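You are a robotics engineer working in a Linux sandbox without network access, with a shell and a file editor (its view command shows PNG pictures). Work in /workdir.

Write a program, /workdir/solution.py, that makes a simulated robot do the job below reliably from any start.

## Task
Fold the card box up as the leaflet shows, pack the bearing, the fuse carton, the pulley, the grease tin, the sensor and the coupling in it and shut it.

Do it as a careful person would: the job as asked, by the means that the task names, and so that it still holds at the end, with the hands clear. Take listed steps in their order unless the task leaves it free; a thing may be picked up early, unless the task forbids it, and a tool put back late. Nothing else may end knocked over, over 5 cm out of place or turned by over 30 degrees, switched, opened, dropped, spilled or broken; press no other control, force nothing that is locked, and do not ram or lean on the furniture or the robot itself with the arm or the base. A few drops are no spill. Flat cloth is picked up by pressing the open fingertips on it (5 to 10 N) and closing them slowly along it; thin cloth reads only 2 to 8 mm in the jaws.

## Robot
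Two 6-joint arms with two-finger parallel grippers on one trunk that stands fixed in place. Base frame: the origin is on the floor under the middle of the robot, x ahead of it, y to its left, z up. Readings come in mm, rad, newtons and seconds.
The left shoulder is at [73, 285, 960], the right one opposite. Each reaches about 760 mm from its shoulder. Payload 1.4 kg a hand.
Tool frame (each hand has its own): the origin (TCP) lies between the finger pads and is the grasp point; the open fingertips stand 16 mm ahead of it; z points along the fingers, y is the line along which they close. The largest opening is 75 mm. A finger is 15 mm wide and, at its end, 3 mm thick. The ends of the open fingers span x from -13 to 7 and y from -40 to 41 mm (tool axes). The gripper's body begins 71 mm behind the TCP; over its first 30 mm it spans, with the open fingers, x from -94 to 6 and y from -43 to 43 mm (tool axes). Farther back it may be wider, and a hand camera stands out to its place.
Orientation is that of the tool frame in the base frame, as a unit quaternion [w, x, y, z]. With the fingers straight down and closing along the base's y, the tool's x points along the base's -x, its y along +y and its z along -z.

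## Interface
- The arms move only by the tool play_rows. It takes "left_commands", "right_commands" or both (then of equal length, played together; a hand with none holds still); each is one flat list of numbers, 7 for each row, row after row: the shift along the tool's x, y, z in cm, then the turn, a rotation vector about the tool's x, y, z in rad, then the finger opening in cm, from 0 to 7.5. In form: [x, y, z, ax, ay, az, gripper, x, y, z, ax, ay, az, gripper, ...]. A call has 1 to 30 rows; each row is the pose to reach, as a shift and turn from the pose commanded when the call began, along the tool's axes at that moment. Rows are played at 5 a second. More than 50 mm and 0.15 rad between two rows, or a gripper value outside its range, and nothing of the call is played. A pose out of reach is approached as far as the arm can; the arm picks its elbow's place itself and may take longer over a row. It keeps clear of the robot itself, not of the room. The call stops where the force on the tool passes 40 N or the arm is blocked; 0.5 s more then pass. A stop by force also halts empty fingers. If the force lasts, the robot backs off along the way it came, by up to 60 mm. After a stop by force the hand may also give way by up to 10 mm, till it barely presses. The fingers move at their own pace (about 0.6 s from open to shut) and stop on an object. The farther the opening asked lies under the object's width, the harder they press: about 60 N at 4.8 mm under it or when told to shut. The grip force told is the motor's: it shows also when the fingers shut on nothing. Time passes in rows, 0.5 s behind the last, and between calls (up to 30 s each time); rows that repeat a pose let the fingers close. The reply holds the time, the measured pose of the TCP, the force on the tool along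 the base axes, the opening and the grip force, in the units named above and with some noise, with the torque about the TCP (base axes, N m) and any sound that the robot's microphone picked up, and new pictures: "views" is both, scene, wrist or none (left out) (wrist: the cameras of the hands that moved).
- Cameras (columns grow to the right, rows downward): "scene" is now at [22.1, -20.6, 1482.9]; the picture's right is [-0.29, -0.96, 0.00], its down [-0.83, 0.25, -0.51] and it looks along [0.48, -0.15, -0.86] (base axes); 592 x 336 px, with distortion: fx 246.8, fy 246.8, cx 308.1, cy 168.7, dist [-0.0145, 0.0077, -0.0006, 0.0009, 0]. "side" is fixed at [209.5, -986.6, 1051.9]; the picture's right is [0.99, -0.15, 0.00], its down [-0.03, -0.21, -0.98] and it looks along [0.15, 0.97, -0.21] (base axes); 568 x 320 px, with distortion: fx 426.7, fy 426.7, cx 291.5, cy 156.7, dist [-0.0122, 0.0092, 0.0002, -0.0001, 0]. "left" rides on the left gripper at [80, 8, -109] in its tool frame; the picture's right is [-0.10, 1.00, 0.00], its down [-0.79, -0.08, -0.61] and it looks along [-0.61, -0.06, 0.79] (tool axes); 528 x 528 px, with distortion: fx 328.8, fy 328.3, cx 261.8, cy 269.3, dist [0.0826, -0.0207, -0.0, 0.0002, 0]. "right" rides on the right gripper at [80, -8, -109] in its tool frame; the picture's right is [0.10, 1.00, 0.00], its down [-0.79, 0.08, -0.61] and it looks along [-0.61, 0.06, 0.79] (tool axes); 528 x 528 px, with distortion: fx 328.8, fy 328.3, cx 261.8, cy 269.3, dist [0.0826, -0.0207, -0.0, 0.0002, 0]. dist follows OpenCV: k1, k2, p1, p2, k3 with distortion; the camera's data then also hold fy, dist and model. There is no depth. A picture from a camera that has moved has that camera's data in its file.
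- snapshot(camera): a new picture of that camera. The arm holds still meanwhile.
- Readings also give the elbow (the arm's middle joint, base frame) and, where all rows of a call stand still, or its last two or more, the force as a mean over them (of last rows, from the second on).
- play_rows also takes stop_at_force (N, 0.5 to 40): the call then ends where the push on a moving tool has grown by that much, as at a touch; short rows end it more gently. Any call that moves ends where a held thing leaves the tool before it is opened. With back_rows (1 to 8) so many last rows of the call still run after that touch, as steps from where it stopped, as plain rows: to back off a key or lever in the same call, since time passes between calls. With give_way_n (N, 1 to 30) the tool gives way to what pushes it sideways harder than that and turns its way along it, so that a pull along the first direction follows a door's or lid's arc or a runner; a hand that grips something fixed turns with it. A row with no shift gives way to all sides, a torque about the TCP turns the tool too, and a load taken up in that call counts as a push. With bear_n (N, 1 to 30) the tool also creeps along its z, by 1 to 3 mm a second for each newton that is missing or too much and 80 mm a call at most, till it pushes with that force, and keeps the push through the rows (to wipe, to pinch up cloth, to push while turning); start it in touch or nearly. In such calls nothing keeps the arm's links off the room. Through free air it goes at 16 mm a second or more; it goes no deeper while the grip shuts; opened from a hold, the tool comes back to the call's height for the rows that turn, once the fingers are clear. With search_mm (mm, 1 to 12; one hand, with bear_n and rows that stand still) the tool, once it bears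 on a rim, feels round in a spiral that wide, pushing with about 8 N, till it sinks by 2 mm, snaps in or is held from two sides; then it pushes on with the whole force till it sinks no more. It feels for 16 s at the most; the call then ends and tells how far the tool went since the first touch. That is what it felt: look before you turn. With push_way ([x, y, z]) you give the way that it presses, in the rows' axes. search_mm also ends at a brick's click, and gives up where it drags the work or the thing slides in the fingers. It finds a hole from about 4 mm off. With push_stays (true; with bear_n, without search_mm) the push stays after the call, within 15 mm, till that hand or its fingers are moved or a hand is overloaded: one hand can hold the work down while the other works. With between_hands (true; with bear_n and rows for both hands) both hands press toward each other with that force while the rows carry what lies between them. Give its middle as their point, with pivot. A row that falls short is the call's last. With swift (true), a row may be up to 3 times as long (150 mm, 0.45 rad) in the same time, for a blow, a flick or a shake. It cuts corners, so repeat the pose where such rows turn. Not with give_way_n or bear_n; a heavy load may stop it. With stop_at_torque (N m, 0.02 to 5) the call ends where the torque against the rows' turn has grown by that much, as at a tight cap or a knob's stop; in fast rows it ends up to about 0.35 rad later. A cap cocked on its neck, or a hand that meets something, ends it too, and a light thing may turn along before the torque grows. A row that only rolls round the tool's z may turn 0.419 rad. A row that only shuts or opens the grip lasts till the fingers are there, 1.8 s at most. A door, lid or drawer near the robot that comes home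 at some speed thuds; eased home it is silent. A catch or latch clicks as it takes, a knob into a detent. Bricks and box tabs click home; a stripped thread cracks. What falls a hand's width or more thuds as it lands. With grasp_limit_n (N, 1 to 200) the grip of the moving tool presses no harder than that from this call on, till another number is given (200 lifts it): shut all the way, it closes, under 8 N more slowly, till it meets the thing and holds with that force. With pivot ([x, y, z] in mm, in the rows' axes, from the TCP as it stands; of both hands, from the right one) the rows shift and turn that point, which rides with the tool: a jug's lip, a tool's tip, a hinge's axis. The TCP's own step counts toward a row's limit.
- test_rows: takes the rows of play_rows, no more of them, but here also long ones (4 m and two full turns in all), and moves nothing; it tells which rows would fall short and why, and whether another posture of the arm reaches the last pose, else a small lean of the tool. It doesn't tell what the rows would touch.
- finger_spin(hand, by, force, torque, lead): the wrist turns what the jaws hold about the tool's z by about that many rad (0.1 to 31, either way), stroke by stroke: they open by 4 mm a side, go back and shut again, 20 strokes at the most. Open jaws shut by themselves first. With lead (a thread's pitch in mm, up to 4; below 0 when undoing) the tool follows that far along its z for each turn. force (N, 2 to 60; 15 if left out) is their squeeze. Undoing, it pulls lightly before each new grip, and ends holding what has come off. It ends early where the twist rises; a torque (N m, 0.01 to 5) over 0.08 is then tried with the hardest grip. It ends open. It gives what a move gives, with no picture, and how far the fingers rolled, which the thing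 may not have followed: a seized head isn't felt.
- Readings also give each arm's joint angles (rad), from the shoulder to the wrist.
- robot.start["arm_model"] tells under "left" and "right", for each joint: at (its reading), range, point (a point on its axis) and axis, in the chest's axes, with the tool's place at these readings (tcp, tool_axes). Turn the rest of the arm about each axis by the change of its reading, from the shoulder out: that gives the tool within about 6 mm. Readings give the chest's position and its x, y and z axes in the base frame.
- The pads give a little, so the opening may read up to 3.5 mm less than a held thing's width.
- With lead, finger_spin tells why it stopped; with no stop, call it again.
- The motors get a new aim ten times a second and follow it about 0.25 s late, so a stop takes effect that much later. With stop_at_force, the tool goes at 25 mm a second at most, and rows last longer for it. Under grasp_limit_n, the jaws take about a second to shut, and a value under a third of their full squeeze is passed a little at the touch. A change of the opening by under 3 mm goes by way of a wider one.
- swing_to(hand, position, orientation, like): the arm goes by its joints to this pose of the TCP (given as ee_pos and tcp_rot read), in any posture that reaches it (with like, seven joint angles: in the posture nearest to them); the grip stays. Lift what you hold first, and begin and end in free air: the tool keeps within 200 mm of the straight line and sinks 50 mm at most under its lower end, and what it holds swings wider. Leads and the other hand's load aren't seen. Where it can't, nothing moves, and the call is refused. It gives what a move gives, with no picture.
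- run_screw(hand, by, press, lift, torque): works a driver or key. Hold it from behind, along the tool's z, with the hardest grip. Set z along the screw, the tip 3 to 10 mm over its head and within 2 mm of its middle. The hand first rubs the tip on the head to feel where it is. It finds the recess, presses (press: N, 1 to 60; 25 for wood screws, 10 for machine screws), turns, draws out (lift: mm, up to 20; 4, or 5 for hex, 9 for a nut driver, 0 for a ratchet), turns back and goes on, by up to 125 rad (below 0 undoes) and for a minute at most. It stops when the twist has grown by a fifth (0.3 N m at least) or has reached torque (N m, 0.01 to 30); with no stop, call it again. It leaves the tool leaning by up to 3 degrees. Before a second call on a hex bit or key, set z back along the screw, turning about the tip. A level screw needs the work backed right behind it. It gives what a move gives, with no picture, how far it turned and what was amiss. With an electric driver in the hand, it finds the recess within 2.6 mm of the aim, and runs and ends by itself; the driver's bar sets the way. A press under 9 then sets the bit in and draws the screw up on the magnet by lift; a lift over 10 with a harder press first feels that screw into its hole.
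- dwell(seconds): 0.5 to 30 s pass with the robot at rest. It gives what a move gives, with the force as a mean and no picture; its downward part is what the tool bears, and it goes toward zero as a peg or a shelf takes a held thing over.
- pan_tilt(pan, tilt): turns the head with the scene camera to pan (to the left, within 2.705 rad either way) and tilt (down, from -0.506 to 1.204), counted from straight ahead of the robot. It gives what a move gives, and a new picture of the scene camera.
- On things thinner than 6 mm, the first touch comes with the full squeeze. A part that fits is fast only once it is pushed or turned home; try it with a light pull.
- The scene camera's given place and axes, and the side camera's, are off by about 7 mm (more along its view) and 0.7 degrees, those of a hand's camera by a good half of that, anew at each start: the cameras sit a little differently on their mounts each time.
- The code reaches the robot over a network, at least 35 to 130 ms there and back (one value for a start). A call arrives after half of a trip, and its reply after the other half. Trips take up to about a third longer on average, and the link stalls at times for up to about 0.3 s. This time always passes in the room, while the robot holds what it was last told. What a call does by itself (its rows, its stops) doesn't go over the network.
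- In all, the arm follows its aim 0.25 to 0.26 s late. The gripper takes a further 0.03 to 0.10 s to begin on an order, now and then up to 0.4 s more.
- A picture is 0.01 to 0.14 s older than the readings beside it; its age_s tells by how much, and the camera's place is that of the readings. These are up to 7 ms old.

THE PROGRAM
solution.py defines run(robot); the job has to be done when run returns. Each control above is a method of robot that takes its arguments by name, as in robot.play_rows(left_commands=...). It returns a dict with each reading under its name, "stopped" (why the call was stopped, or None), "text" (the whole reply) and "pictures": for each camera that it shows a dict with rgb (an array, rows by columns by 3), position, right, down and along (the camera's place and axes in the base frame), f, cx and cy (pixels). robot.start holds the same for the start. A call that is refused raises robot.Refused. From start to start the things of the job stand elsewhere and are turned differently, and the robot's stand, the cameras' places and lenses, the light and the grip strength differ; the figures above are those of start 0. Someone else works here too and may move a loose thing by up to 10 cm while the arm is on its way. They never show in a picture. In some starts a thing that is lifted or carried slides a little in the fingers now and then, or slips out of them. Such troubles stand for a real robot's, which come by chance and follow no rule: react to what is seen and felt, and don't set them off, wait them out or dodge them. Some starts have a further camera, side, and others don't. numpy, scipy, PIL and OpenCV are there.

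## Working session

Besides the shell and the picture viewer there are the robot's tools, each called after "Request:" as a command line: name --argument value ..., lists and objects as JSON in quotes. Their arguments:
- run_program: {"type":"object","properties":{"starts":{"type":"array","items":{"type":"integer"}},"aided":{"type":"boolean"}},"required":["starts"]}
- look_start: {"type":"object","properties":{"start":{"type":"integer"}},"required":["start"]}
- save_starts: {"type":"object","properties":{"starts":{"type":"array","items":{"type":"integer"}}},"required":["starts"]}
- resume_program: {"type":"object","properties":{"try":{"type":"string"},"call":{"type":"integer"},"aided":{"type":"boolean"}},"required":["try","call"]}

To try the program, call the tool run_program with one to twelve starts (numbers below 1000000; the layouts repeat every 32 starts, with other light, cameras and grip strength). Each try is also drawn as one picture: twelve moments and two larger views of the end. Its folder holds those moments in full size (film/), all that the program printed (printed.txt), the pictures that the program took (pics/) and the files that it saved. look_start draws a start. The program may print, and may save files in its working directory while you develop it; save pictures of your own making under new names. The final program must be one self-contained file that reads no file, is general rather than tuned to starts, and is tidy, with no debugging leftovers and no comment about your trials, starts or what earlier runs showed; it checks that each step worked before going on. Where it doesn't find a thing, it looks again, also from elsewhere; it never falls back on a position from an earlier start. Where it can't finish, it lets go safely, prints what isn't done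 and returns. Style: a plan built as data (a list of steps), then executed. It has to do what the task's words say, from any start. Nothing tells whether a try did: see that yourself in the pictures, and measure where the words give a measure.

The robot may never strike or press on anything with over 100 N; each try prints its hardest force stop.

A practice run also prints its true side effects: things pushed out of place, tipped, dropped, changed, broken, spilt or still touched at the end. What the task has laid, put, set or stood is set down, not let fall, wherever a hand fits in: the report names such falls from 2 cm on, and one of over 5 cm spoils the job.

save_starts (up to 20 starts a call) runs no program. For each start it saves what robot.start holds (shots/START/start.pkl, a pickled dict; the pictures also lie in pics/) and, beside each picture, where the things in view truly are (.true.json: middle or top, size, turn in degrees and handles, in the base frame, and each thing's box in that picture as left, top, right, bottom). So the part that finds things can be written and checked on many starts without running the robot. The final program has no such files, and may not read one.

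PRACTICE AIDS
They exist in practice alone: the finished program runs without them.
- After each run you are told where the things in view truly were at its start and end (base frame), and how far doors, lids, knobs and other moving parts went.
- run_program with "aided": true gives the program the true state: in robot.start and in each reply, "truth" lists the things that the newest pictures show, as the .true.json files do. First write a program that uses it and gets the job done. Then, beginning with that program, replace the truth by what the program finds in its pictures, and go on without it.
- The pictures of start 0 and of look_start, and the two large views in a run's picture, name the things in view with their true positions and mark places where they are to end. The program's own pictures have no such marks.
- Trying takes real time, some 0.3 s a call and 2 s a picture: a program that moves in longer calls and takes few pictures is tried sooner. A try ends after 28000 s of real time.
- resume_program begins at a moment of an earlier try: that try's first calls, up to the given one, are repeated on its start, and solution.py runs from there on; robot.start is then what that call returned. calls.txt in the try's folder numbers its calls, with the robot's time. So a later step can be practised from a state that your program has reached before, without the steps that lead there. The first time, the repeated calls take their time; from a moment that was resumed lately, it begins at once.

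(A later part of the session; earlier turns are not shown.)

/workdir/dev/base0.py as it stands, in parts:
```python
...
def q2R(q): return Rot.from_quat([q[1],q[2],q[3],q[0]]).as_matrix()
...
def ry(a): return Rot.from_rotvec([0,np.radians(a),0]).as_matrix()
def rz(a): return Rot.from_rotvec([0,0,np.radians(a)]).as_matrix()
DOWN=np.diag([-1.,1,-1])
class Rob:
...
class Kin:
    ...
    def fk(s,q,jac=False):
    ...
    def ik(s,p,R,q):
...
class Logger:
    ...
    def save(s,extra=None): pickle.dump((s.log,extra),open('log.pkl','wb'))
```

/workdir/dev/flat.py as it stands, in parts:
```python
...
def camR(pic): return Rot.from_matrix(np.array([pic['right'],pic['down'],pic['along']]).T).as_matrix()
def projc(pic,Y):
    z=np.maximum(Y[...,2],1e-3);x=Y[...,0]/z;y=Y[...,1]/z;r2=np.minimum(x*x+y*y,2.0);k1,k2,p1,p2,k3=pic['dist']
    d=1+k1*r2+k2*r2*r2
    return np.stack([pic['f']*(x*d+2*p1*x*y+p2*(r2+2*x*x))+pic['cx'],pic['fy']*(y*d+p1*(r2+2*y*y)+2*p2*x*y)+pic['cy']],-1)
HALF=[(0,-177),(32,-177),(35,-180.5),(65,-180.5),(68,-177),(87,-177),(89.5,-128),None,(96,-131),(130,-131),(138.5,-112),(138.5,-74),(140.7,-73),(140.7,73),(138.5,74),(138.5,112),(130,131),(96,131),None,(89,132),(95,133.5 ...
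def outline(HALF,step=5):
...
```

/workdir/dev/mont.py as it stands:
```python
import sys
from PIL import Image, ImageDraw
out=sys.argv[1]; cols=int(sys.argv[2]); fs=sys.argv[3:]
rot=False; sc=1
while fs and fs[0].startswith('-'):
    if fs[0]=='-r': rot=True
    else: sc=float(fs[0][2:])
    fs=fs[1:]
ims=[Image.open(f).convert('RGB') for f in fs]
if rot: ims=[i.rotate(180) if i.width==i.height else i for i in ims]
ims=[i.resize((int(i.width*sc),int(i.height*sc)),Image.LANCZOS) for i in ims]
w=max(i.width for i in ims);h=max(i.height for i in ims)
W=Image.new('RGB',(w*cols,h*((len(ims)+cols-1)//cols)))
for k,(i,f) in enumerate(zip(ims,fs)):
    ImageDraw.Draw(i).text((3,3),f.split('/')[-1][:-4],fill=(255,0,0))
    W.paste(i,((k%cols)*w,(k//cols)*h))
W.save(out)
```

View /tmp/a.png

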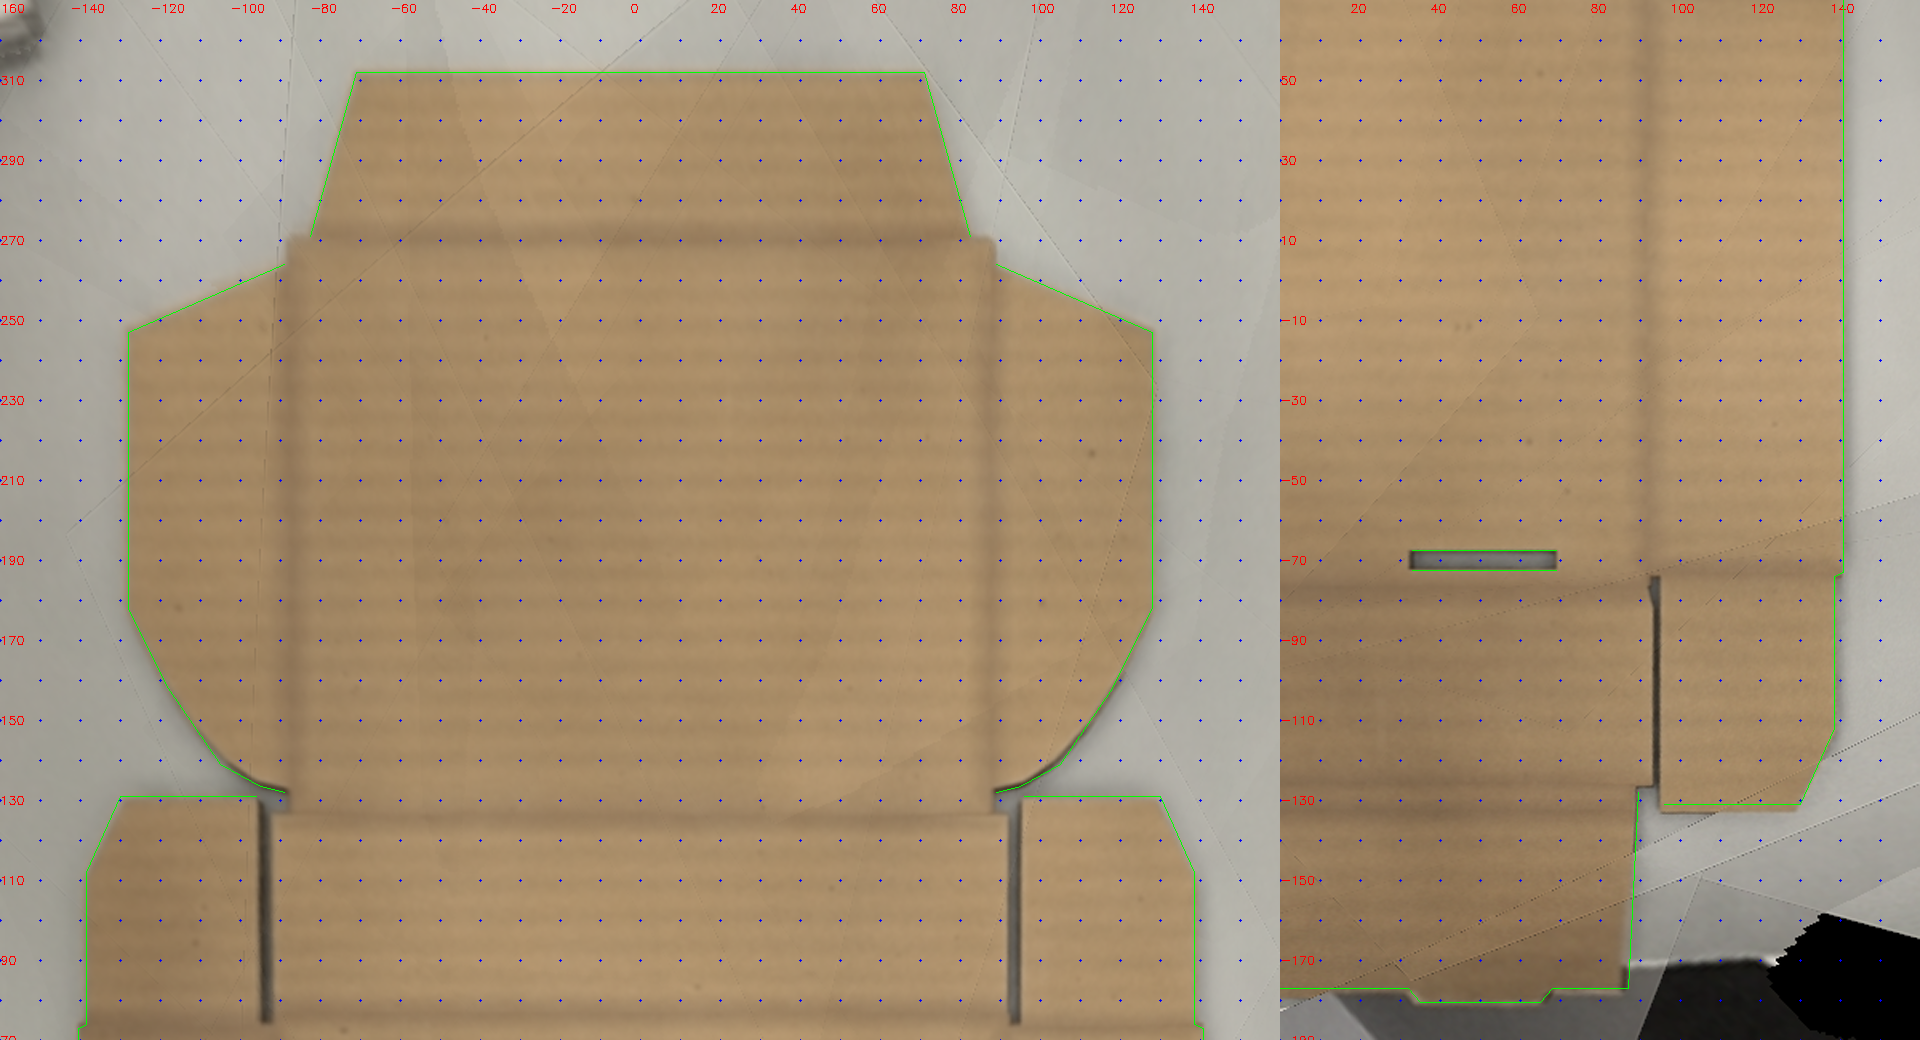

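```bash
cd /workdir && sed -i 's/(96,-131),(130,-131)/(95,-133),(129,-133)/; s/(0,-177),(32,-177),(35,-180.5),(65,-180.5),(68,-177),(87,-177)/(0,-177.7),(32,-177.7),(35,-181),(65,-181),(68,-177.7),(86.5,-177.7)/' dev/flat.py && python3 dev/ortho1.py >/dev/null && cat > dev/cal1.py <<'EOF'
exec(open('dev/base0.py').read());exec(open('dev/flat.py').read())
from scipy.optimize import least_squares
log,C=pickle.load(open('runs/004_start3/log.pkl','rb'));K=Kin(log[0][2],'left')
F=pickle.load(open('/tmp/fits.pkl','rb'))
cm={i:c for i,h,c in C}
D=[]
for r,R,t,n,e,Cv in F:
    i=[k for k,l in enumerate(log) if l[0]=='snapshot' and l[2]['time_s']==r['time_s']][0]
    rr=log[i-1][2];q=np.array(rr['left_joint angles'])[K.I];qc,_=K.ik(*cm[i-1],q)
    p=r['pictures']['left'];a,B,J,P=K.fk(q,True)
    # gravity proxies
    g=np.array([0,0,-1.]);coms=[(P[1]+P[2])/2,(P[2]+P[3])/2,P[4],(P[5]+a)/2];ms=[1.5,1.0,.8,.9];first=[1,2,3,5]
    tau=np.array([sum(m*9.8e-3*J[3:,j]@np.cross(c-P[j],g) for c,m,f in zip(coms,ms,first) if f>=j) for j in range(6)])
    D.append((q,qc,tau,p,R,t,Cv,J,a,B))
print('mount',np.mean([B.T@(p['position']-a) for q,qc,tau,p,R,t,Cv,J,a,B in D],0),np.std([B.T@(p['position']-a) for q,qc,tau,p,R,t,Cv,J,a,B in D],0))
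def res(x,mode,raw=False):
    o=[]
    for q,qc,tau,p,R,t,Cv,J,a,B in D:
        dq=x[:6].copy()
        if 'g' in mode:dq+=x[16:22]*tau*.01
        if 'b' in mode:dq+=x[22:28]*np.tanh((qc-q)/.004)
        if 's' in mode:dq+=x[28:34]*np.tanh(tau/.1)
        if 'k' in mode:dq+=x[34:40]*(q-K.q0)
        a2,B2=K.fk(q+dq);Rm=B.T@camR(p)@Rot.from_rotvec(x[9:12]).as_matrix();tm=B.T@(p['position']-a)+x[6:9]*100
        Rc=B2@Rm;pc=a2+B2@tm
        Bx=rz(-95+x[14]*57);b=np.array([377,257,740])+100*np.array([x[12],x[13],x[15]])
        Rp=Rc.T@Bx;tp=Rc.T@(b-pc)
        w=Rot.from_matrix(R@Rp.T).as_rotvec();dt=t-R@Rp.T@tp
        e=np.r_[dt,w]
        if raw:
            tip=Rm.T@(np.array([0,0,16])-tm); o.append(np.r_[Bx@(R.T@(tip-t)-Rp.T@(tip-tp)),np.degrees(Rc@w)])
        else:o.append(np.linalg.solve(np.linalg.cholesky(Cv*2+np.diag([.1,.1,.1,1e-6,1e-6,1e-6])),e))
    if raw:return np.array(o)
    pr=np.r_[[.05]*6,[.03]*3,[.007]*3,.004,.004,.006,.002,[1]*6,[.02]*6,[.02]*6,[.02]*6]
    return np.r_[np.concatenate(o),x/pr]
np.set_printoptions(precision=3)
for mode in ['','g','b','k','gb','gs','gbs','gbk']:
    s=least_squares(res,np.zeros(40),args=(mode,));x=s.x;print(mode,round(s.cost),'rms',np.sqrt((res(x,mode,True)**2).mean(0)));print('  off',x[:6],'mount',x[6:9]*100,x[9:12],'box',x[12:16]);print('  g',x[16:22],'b',x[22:28],'s',x[28:34],'k',x[34:])
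EOF
python3 dev/cal1.py
```

```text
Traceback (most recent call last):
  File "/workdir/dev/cal1.py", line 8, in <module>
    i=[k for k,l in enumerate(log) if l[0]=='snapshot' and l[2]['time_s']==r['time_s']][0]
                                                           ~~~~^^^^^^^^^^
KeyError: 'time_s'
```

```bash
cd /workdir && python3 - <<'EOF'
s=open('dev/cal1.py').read()
s=s.replace("for r,R,t,n,e,Cv in F:\n    i=[k for k,l in enumerate(log) if l[0]=='snapshot' and l[2]['time_s']==r['time_s']][0]","for i,(r,R,t,n,e,Cv) in zip([k for k,l in enumerate(log) if l[0]=='snapshot'],F):")
open('dev/cal1.py','w').write(s)
EOF
python3 dev/cal1.py; python3 -c "
import pickle
log,C=pickle.load(open('runs/004_start3/log.pkl','rb'))
r=[l for l in log if l[0]=='snapshot'][0][2];print(r.keys(),r['text'])"
```

```text
mount [  80.22    7.24 -109.6 ] [0.54 0.25 0.29]
 966 rms [1.065 1.843 0.945 0.387 0.218 0.212]
  off [-0.026 -0.002  0.01   0.04  -0.015  0.066] mount [ 4.351  3.201 -7.384] [ 0.003 -0.     0.   ] box [-0.108  0.011  0.026  0.004]
  g [0. 0. 0. 0. 0. 0.] b [0. 0. 0. 0. 0. 0.] s [0. 0. 0. 0. 0. 0.] k [0. 0. 0. 0. 0. 0.]
g 793 rms [0.722 2.086 0.65  0.379 0.177 0.194]
  off [-0.026  0.017 -0.008  0.047 -0.014  0.064] mount [ 4.987  3.01  -5.595] [ 0.001 -0.001 -0.002] box [-0.088  0.008  0.025 -0.   ]
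  g [ 0.    -0.125  0.063  0.885 -0.162 -0.847] b [0. 0. 0. 0. 0. 0.] s [0. 0. 0. 0. 0. 0.] k [0. 0. 0. 0. 0. 0.]
b 661 rms [1.012 1.189 0.981 0.387 0.181 0.143]
  off [-0.025  0.005 -0.007  0.05  -0.015  0.065] mount [ 5.175  3.287 -5.708] [ 0.002  0.001 -0.   ] box [-0.088  0.008  0.026  0.004]
  g [-0. -0.  0.  0. -0. -0.] b [-0.006 -0.001 -0.001 -0.004 -0.001 -0.001] s [0. 0. 0. 0. 0. 0.] k [0. 0. 0. 0. 0. 0.]
k 520 rms [0.787 1.437 0.791 0.439 0.272 0.277]
  off [-0.039  0.027 -0.022  0.047 -0.015  0.065] mount [ 5.467  3.313 -8.057] [-0.003 -0.001 -0.003] box [-0.054  0.004  0.026  0.002]
  g [ 0. -0.  0. -0. -0.  0.] b [ 0.  0. -0.  0.  0.  0.] s [ 0. -0. -0.  0.  0.  0.] k [-0.03  -0.023 -0.002 -0.007  0.004  0.003]
gb 532 rms [0.684 1.325 0.736 0.396 0.204 0.15 ]
  off [-0.025  0.025 -0.023  0.05  -0.014  0.064] mount [ 5.478  3.117 -5.741] [ 0.001 -0.    -0.002] box [-0.074  0.006  0.025 -0.   ]
  g [-0.    -0.134  0.167  0.667 -0.751  0.094] b [-0.006 -0.001 -0.001 -0.002 -0.002 -0.001] s [0. 0. 0. 0. 0. 0.] k [0. 0. 0. 0. 0. 0.]
gs 787 rms [0.732 2.082 0.629 0.372 0.176 0.189]
  off [-0.026  0.014 -0.007  0.047 -0.014  0.064] mount [ 4.931  3.018 -5.528] [ 0.002 -0.001 -0.002] box [-0.088  0.008  0.025 -0.   ]
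  g [-0.    -0.125  0.07   0.725 -0.643  0.046] b [ 0.  0.  0.  0. -0.  0.] s [-0.     0.002 -0.001  0.001  0.002 -0.002] k [0. 0. 0. 0. 0. 0.]
gbs 526 rms [0.692 1.317 0.706 0.39  0.201 0.15 ]
  off [-0.025  0.021 -0.022  0.051 -0.014  0.063] mount [ 5.469  3.12  -5.658] [ 0.001 -0.    -0.002] box [-0.073  0.006  0.025 -0.   ]
  g [-0.    -0.13   0.2    0.334 -0.913  0.212] b [-0.006 -0.001 -0.001 -0.002 -0.002 -0.001] s [ 0.     0.003 -0.003  0.002  0.001 -0.   ] k [0. 0. 0. 0. 0. 0.]
gbk 414 rms [0.537 0.988 0.864 0.403 0.252 0.247]
  off [-0.035  0.016 -0.043  0.055 -0.013  0.064] mount [ 4.869  2.843 -5.706] [-0.005 -0.001 -0.003] box [-0.052  0.003  0.026  0.001]
  g [ 0.     0.058  0.345  0.058 -3.222 -2.231] b [-0.004 -0.001 -0.001 -0.002 -0.001  0.   ] s [ 0. -0.  0.  0. -0.  0.] k [-0.023 -0.014  0.003 -0.005 -0.026  0.   ]
dict_keys(['stopped', 'text', 'taken', 'truth', 'pictures']) taken
```

```bash
cd /workdir && cat dev/base0.py > solution.py && cat >> solution.py <<'EOF'
def run(robot):
    L=Logger(robot); r=Rob(L); C=[]
    K={h:Kin(robot.start,h) for h in('left','right')}
    def go(h,p,R=None,**kw):
        q,e=K[h].ik(np.array(p,float),R,np.array(r.last[h+'_joint angles'])[K[h].I]);print(q,e)
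        r.go(h,np.array(p,float),R,**kw); C.append((len(L.log)-1,h,r.cmd[h]))
    go('right',[380,-250,960],DOWN)
    go('left',[400,130,900],DOWN)
    R=rz(70)@ry(-70)@DOWN
    go('right',[330,-140,1000],R)
    for yaw,g in [(0,75),(-45,75),(-90,75),(-90,0),(0,0),(60,0),(90,75)]:
        go('left',[400,60,900],rz(yaw)@DOWN,g=g);L.snapshot(camera='right');L.snapshot(camera='left')
    L.save(C)
EOF
```

```text
(no output)
```

Request:
run_program --starts '[3]'

```text
start 3: the program ran to its end; ended at 20 s after 24 calls; force stops 0; side effects: none; picture: runs/005_start3/film.png
truly, at the start (base frame, mm): card box middle [377.0, 257.0, 741.0], turned -95.0 degrees; bearing middle [588.0, -80.0, 752.0], turned -178.0 degrees; card box inside top [379.0, 257.0, 743.0], turned -95.0 degrees; fuse carton middle [498.0, -75.0, 753.0], turned 173.0 degrees; pulley middle [584.0, -160.0, 754.0], turned 177.0 degrees; grease tin middle [494.0, -154.0, 753.0], turned -171.0 degrees; sensor middle [575.0, -240.0, 753.0], turned 180.0 degrees; coupling middle [489.0, -234.0, 755.0], turned 177.0 degrees; card box right side middle [368.0, 141.0, 741.0], turned to 0.0 degrees (shut 90.0, open 0.0); card box right front ear middle [266.0, 149.0, 741.0], turned to -0.0 degrees (shut 90.0, open 0.0); card box right back ear middle [468.0, 133.0, 741.0], turned to 0.0 degrees (shut 90.0, open 0.0); card box front wall middle [276.0, 265.0, 741.0], turned to -0.0 degrees (shut 90.0, open 0.0); spares tray middle [539.0, -157.0, 746.0], turned 177.0 degrees; card box wall top middle [248.0, 267.0, 741.0], turned to -0.0 degrees (shut 90.0, open 0.0); card box inner wall middle [221.0, 269.0, 741.0], turned to -0.0 degrees (shut 90.0, open 0.0); card box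 back wall middle [478.0, 249.0, 741.0], turned to -0.0 degrees (shut 90.0, open 0.0)
truly, at the end (base frame, mm): card box middle [377.0, 257.0, 741.0], turned -95.0 degrees; bearing middle [588.0, -80.0, 752.0], turned -178.0 degrees; card box inside top [379.0, 257.0, 743.0], turned -95.0 degrees; fuse carton middle [498.0, -75.0, 753.0], turned 173.0 degrees; pulley middle [584.0, -160.0, 754.0], turned 177.0 degrees; grease tin middle [494.0, -154.0, 753.0], turned -171.0 degrees; sensor middle [575.0, -240.0, 753.0], turned 180.0 degrees; coupling middle [489.0, -234.0, 755.0], turned 177.0 degrees; card box right side middle [368.0, 141.0, 741.0], turned to 0.0 degrees (shut 90.0, open 0.0); card box right back ear middle [468.0, 133.0, 741.0], turned to 0.0 degrees (shut 90.0, open 0.0); card box right front ear middle [266.0, 149.0, 741.0], turned to -0.0 degrees (shut 90.0, open 0.0); card box right lid wing middle [568.0, 136.0, 741.0], turned to 0.0 degrees (shut 90.0, open 0.0); card box back wall middle [478.0, 249.0, 741.0], turned to -0.0 degrees (shut 90.0, open 0.0); card box front wall middle [276.0, 265.0, 741.0], turned to -0.0 degrees (shut 90.0, open 0.0); card box lid middle [574.0, 241.0, 741.0], turned to 0.0 degrees (shut 90.0, open 0.0); card box wall top middle [248.0, 267.0, 741.0], turned to -0.0 degrees (shut 90.0, open 0.0)
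truly, parts that move: card box right side turns from 90 (shut) to 0 (open) degrees: 0 at the start, 0 to 0 on the way, 0 at the end; card box right front ear turns from 90 (shut) to 0 (open) degrees: -0 at the start, -0 to -0 on the way, -0 at the end; card box right back ear turns from 90 (shut) to 0 (open) degrees: 0 at the start, 0 to 0 on the way, 0 at the end; card box front wall turns from 90 (shut) to 0 (open) degrees: -0 at the start, -0 to -0 on the way, -0 at the end; card box wall top turns from 90 (shut) to 0 (open) degrees: -0 at the start, -0 to -0 on the way, -0 at the end; card box inner wall turns from 90 (shut) to 0 (open) degrees: -0 at the start, -0 to -0 on the way, -0 at the end; card box back wall turns from 90 (shut) to 0 (open) degrees: -0 at the start, -0 to -0 on the way, -0 at the end; card box right lid wing turns from 90 (shut) to 0 (open) degrees: 0 at the start, 0 to 0 on the way, 0 at the end
[0.14 0.37 1.46 1.31 1.57 0.14] 0.00025194719705782923
right to [ 380. -250.  960.] err [0.3 2.6 1.8] [ 0.57 -0.57  0.23] F [-5.6, 0.3, -2.6] t 1.2
[0.42 0.61 1.35 1.18 1.57 0.42] 0.0015647571075305677
left to [400. 130. 900.] err [-3.7 -0.6  3.5] [-0.23  0.23  0.  ] F [-4.6, 2.5, -1.4] t 2.5
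[ 0.12 -0.39  2.44  0.19  0.58 -0.59] 0.0007945451276432524
right to [ 330. -140. 1000.] err [ 0.9 -0.2 -1.7] [-0.3   0.75 -0.3 ] F [2.3, 0.0, 1.0] t 5.7
[0.56 0.75 1.11 1.28 1.57 0.56] 0.0008803782663449056
left to [400.  60. 900.] err [0.8 1.9 3. ] [-0.8  -0.57 -0.46] F [-4.7, 3.6, -1.3] t 6.8
[ 0.63  0.79  1.05  1.31  1.57 -0.15] 3.221658070286621e-05
left to [400.  60. 900.] err [1.2 0.5 2.1] [-0.6  -0.25  0.59] F [-3.4, 2.4, -0.5] t 8.9
[ 0.7   0.71  1.19  1.25  1.57 -0.88] 0.007401631227594407
left to [400.  60. 900.] err [-1.3  2.4 -6. ] [0.65 1.13 0.81] F [1.5, -1.3, -0.4] t 10.9
[ 0.7   0.71  1.19  1.25  1.57 -0.88] 2.46423623480041e-05
left to [400.  60. 900.] err [-1.4  2.2 -6. ] [0.57 1.22 0.65] F [4.0, -2.5, 0.8] t 12.2
[0.56 0.75 1.11 1.28 1.57 0.56] 0.0017378423123046432
left to [400.  60. 900.] err [-3.2 -1.9 -4.7] [ 0.34  0.92 -1.03] F [4.2, -2.3, 1.6] t 15.4
[0.51 0.58 1.39 1.17 1.57 1.56] 0.0012346931279694218
left to [400.  60. 900.] err [-2.7 -1.6 -4.9] [ 0.49  1.21 -0.92] F [1.1, -2.0, -0.9] t 17.9
[0.52 0.5  1.52 1.12 1.57 2.06] 6.808134685720911
left to [400.  60. 900.] err [-1.3  1.9 -4.8] [ 0.41  1.05 -2.43] F [2.0, -2.1, -0.5] t 19.6
```

```bash
cd /workdir && python3 dev/mont.py /tmp/a.png 4 -r -s0.85 $(ls runs/005*/pics/*right.png | tail -7)  $(ls runs/005*/pics/*left.png | tail -3|head -1)
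```

```text
(no output)
```

View /tmp/a.png

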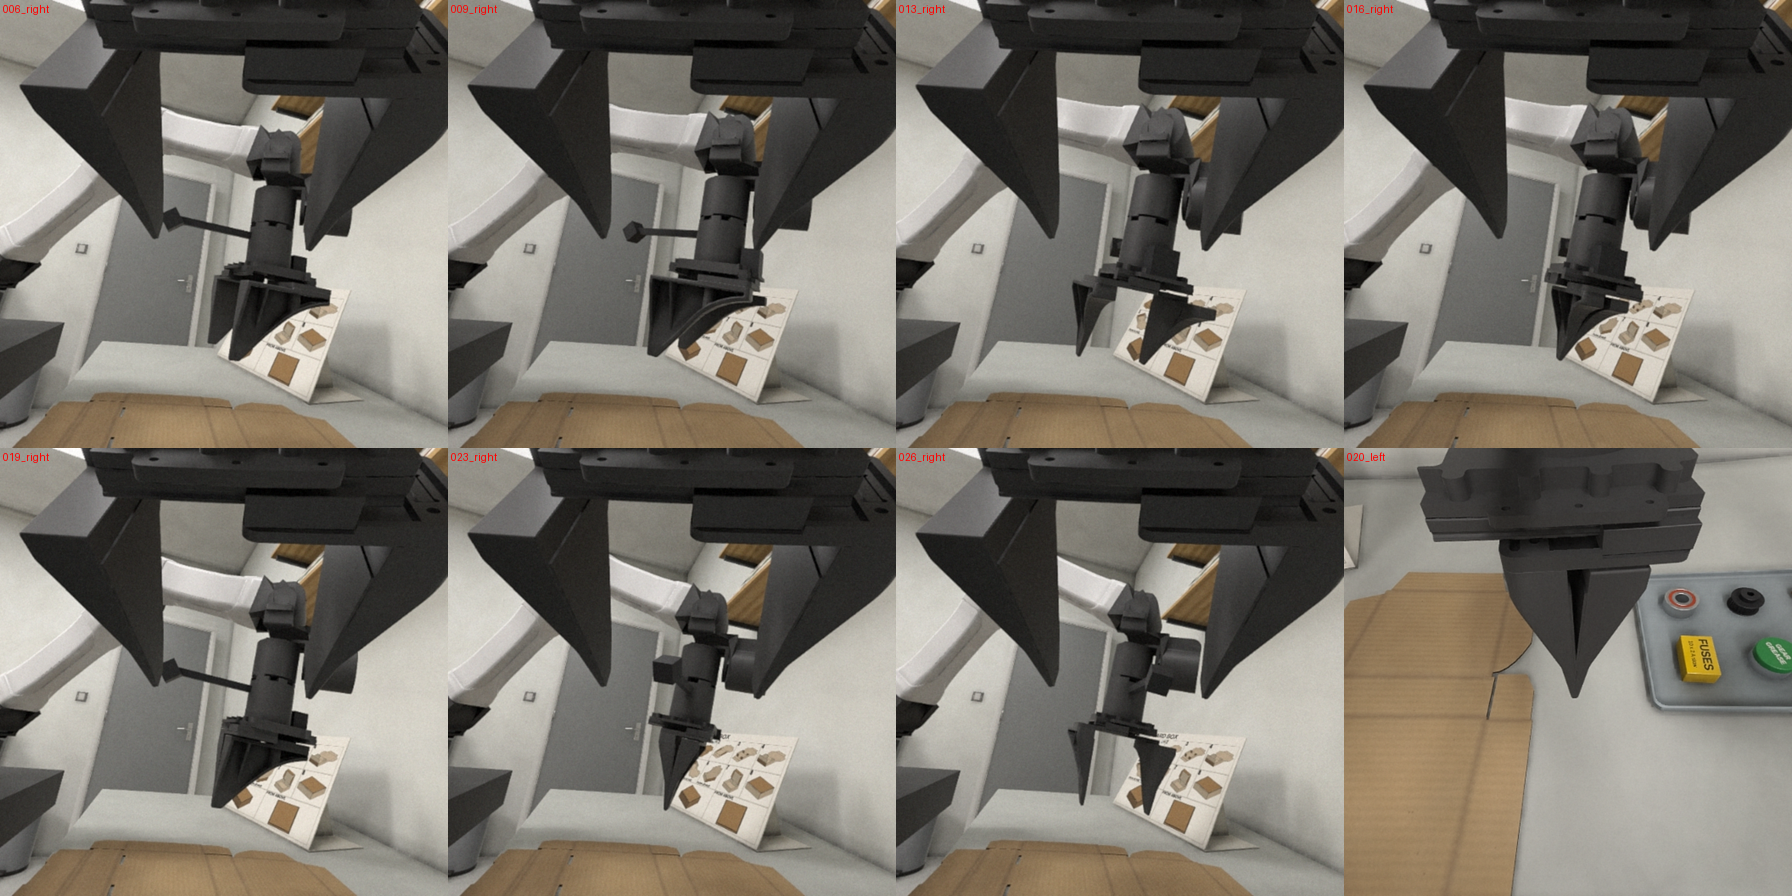

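```bash
cd /workdir && cat > dev/grip.py <<'EOF'
exec(open('dev/base0.py').read());exec(open('dev/flat.py').read())
log,C=pickle.load(open('runs/005_start3/log.pkl','rb'))
out=[]
last=None;k=0
for n,kw,r in log:
    if n=='play_rows': last=r
    if n=='snapshot' and kw['camera']=='right':
        p=r['pictures']['right'];a=np.array(last['left_ee_pos']);B=q2R(last['left_tcp_rot'])
        print(k,B.T@(p['position']-a))
        u,v=np.meshgrid(np.arange(-110,110,.4),np.arange(-200,40,.4))
        if k in(1,4): X=np.stack([u,u*0+(-37 if k==1 else 0),v],-1)
        elif k in(5,6): X=np.stack([u*0,u,v],-1)
        else: k+=1;continue
        uv=projc(p,(X@B.T+a-p['position'])@camR(p)).astype(np.float32)
        im=cv2.remap(p['rgb'],uv[...,0],uv[...,1],cv2.INTER_CUBIC);im=(255*(im/255.)**.5).astype(np.uint8)
        for x in range(0,550,25):
            for y in range(0,600,25):cv2.circle(im,(x,y),1,(255,0,0) if x==275 or y==500 else (0,0,255),-1)
        out.append(im);k+=1
Image.fromarray(np.vstack([np.hstack(out[:2]),np.hstack(out[2:])])).save('/tmp/a.png')
EOF
python3 dev/grip.py
```

```text
0 [ 105.6  -328.67  -56.08]
1 [-150.39 -309.33  -57.48]
2 [-325.26 -112.89  -69.92]
3 [-325.48 -111.95  -69.21]
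4 [ 100.34 -324.85  -67.2 ]
5 [332.23 -74.15 -67.59]
6 [331.1   94.37 -67.38]
```

View /tmp/a.png

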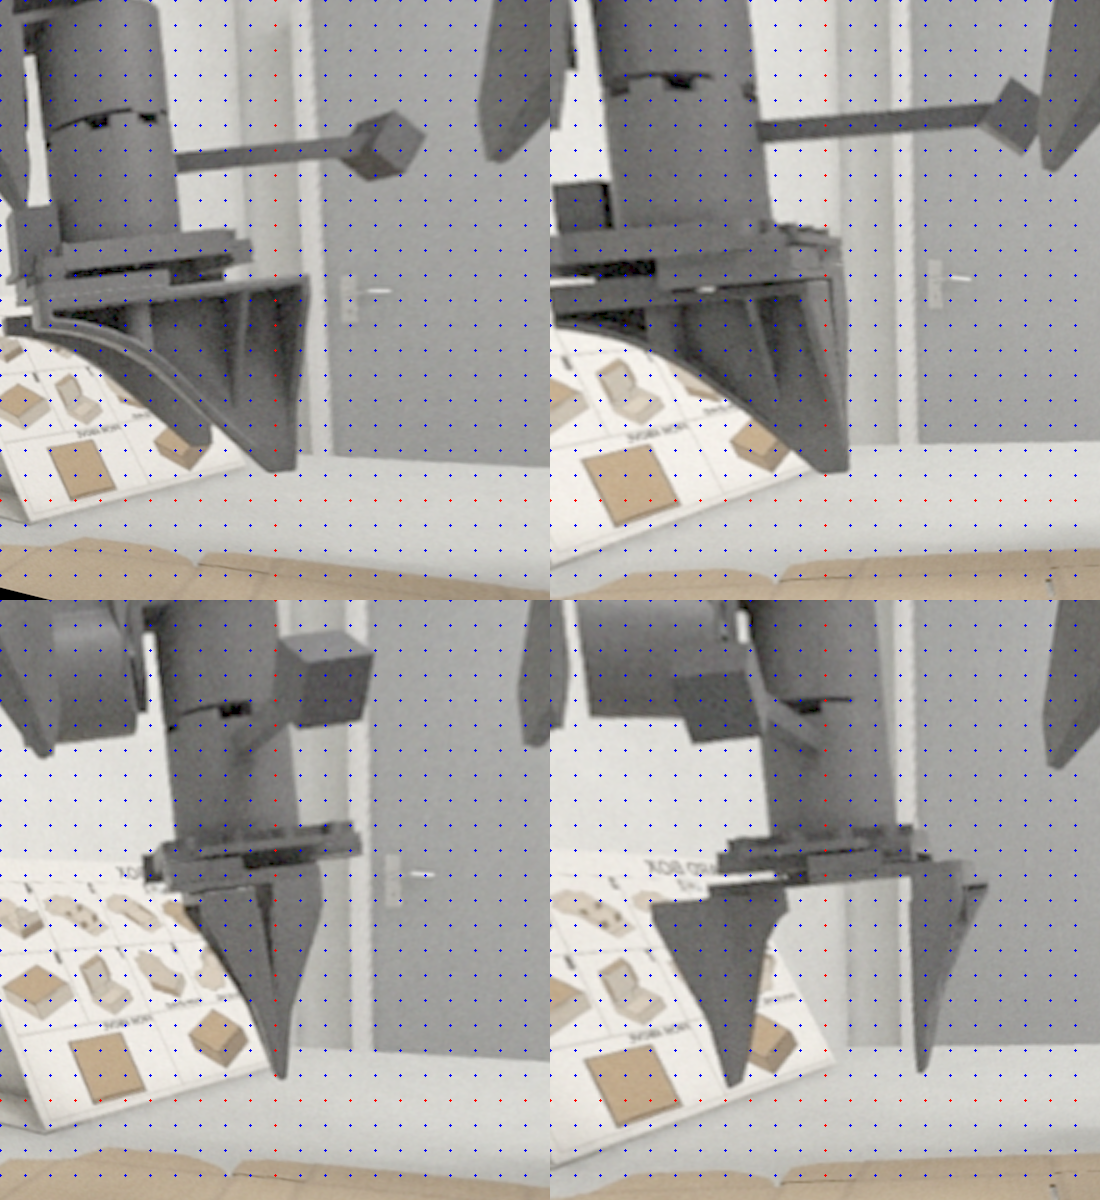

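```bash
cd /workdir && cat > dev/an2.py <<'EOF'
exec(open('dev/base0.py').read())
log,C=pickle.load(open('runs/004_start3/log.pkl','rb'))
K=Kin(log[0][2],'left');A=[];B=[]
for i,h,(p,R) in C[:-1]:
    if h!='left':continue
    r=log[i][2]; q=np.array(r['left_joint angles'])[K.I]
    qm,_=K.ik(np.array(r['left_ee_pos']),q2R(r['left_tcp_rot']),q)
    a,Bm,J,_=K.fk(q,True); qc,e=K.ik(p,R,q)
    tau=J[:3].T@np.array(r['left_wrist_force'])/1000+J[3:].T@np.array(r['left_wrist_torque'])
    if log[i][0]=='dwell':A.append(q-qc);B.append(tau)
A=np.array(A);B=np.array(B)
for j in range(6):
    s=np.polyfit(A[:,j],B[:,j],1);print(j,s,np.corrcoef(A[:,j],B[:,j])[0,1],A[:,j].std(),B[:,j].std(),A[:,j].mean())
EOF
python3 dev/an2.py; python3 - <<'EOF'
import json,glob,pickle,numpy as np
for s in range(32):
    for f in glob.glob(f'/workdir/shots/{s}/pics/*.true.json'):
        for t in json.load(open(f))['things']:
            if t['name']=='spares tray': print(s,t);break
        else: continue
        break
    if s>4:break
EOF
```

```text
0 [20.56 -0.04] 0.4036909272681387 0.0042183943014329605 0.21488715203792857 0.00018377129143057376
1 [-4.14 -0.03] -0.21283402198015458 0.013668146484822938 0.26600726452197854 0.002117524533744
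2 [41.9  -0.03] 0.5074123112226415 0.008557130267751924 0.7066179551509646 -0.0027520644113285296
3 [-21.54  -0.01] -0.41383248969418074 0.01032483412510849 0.5373597761426832 0.0023310977345892482
4 [1.39 0.  ] 0.1289266207152756 0.009046836695507036 0.0972067510020803 -0.003344123860706192
5 [-0.04  0.02] -0.007049458380453702 0.008851133682053118 0.05401570553455679 0.001708259378707237
1 {'name': 'spares tray', 'centre': [403.0, -271.0, 746.0], 'size': [210.0, 270.0, 12.0], 'yaw': 83.0, 'tilt': 0, 'foot_top_z': [740.0, 752.0], 'box': [232, 97, 296, 119]}
2 {'name': 'spares tray', 'centre': [398.0, -188.0, 746.0], 'size': [210.0, 270.0, 12.0], 'yaw': -92.0, 'tilt': 0, 'foot_top_z': [740.0, 752.0], 'box': [333, 125, 432, 163]}
3 {'name': 'spares tray', 'centre': [539.0, -157.0, 746.0], 'size': [210.0, 270.0, 12.0], 'yaw': 177.0, 'tilt': 0, 'foot_top_z': [740.0, 752.0], 'box': [315, 149, 406, 176]}
```

View /tmp/m1.png

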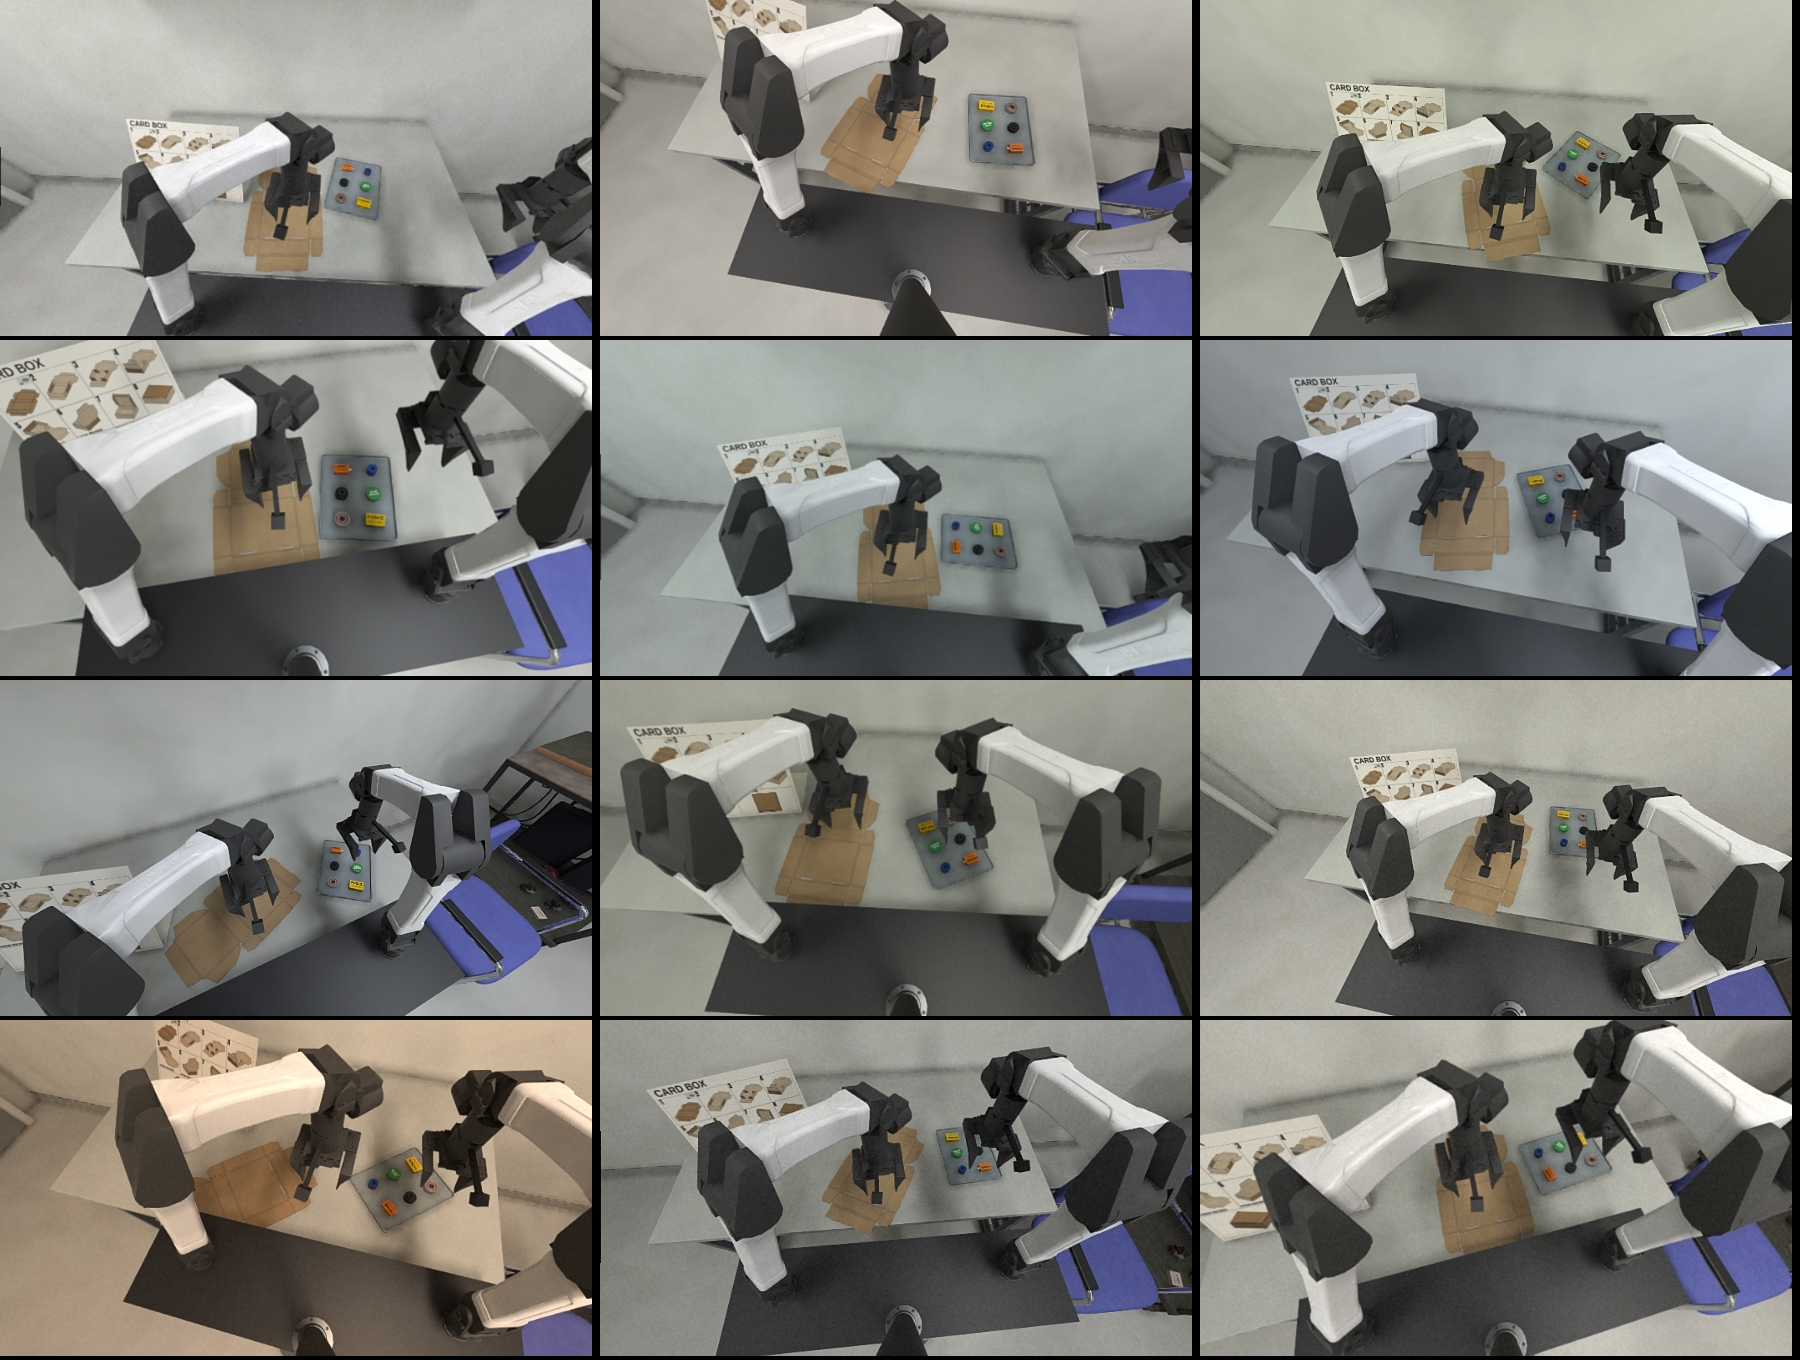

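```bash
cd /workdir && cat > dev/tips.py <<'EOF'
exec(open('dev/base0.py').read());exec(open('dev/flat.py').read())
ims=[];T={'left':[],'right':[]}
for s in range(32):
    d=pickle.load(open(f'shots/{s}/start.pkl','rb'))
    for h in T:
        p=d['pictures'][h]
        if s<3: print(s,h,p['f'],p['fy'],p['cx'],p['cy'],p['dist'],q2R(d[h+'_tcp_rot']).T@(p['position']-d[h+'_ee_pos']),d[h+'_grip_width'])
        if s<8: ims.append(cv2.resize(p['rgb'][190:300,130:410],None,fx=1.5,fy=1.5))
Image.fromarray(np.vstack([np.hstack(ims[i*4:i*4+4]) for i in range(4)])).save('/tmp/a.png')
print(sorted(set(round(pickle.load(open(f'shots/{s}/start.pkl','rb'))['pictures']['scene']['f']) for s in range(32))))
print(np.array([pickle.load(open(f'shots/{s}/start.pkl','rb'))['pictures']['scene']['position'] for s in range(32)]).std(0))
d=pickle.load(open(f'shots/3/start.pkl','rb'))
for h in T:
    K=Kin(d,h);p,R,J,P=K.fk(np.array([0,0,np.pi/2,np.pi/2,np.pi/2,0]),True);print(p,R,P,J[3:].T,K.lim,sep='\n')
EOF
python3 dev/tips.py
```

```text
0 left 328.8 328.3 261.8 269.3 [ 0.08 -0.02 -0.    0.    0.  ] [  79.27    7.04 -109.57] 75.0
0 right 328.8 328.3 261.8 269.3 [ 0.08 -0.02 -0.    0.    0.  ] [  80.23   -8.34 -109.81] 75.0
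1 left 328.8 328.3 261.8 269.3 [ 0.08 -0.02 -0.    0.    0.  ] [  80.67    8.92 -109.61] 75.0
1 right 328.8 328.3 261.8 269.3 [ 0.08 -0.02 -0.    0.    0.  ] [  79.49   -7.61 -109.94] 75.0
2 left 328.8 328.3 261.8 269.3 [ 0.08 -0.02 -0.    0.    0.  ] [  79.54    8.88 -109.47] 75.0
2 right 328.8 328.3 261.8 269.3 [ 0.08 -0.02 -0.    0.    0.  ] [  79.62   -7.87 -109.86] 75.0
[208, 211, 214, 215, 217, 220, 223, 227, 231, 235, 238, 244, 245, 247, 248, 249, 252, 259, 263, 267, 270, 282, 285, 292]
[ 6.44 14.33  6.13]
[ 281.05  299.76 1043.82]
[[-1.  0. -0.]
 [ 0.  1.  0.]
 [ 0.  0. -1.]]
[[  60.02  299.88  919.2 ]
 [  79.99  299.86  960.1 ]
 [  79.96  299.85 1224.11]
 [ 325.06  299.78 1284.05]
 [ 364.5   299.8  1210.05]
 [ 325.01  299.77 1174.81]]
[[ 0.  0. -1.]
 [ 0.  1.  0.]
 [ 0.  1. -0.]
 [ 0.  1.  0.]
 [ 1. -0. -0.]
 [ 0. -0.  1.]]
[[-2.58  3.02]
 [-1.54  2.06]
 [ 0.03  3.05]
 [-1.54  1.54]
 [ 0.03  3.11]
 [-2.06  2.06]]
[ 280.8  -300.23 1043.84]
[[-1.  0.  0.]
 [ 0.  1.  0.]
 [-0.  0. -1.]]
[[  59.78 -300.12  919.2 ]
 [  79.83 -300.1   960.1 ]
 [  79.73 -300.12 1224.09]
 [ 324.8  -300.16 1284.08]
 [ 364.27 -300.16 1210.14]
 [ 324.81 -300.2  1174.76]]
[[ 0.  0.  1.]
 [ 0.  1.  0.]
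 [ 0.  1. -0.]
 [ 0.  1. -0.]
 [-1.  0. -0.]
 [ 0.  0. -1.]]
[[-2.58  3.02]
 [-1.54  2.06]
 [ 0.03  3.05]
 [-1.54  1.54]
 [ 0.03  3.11]
 [-2.06  2.06]]
```

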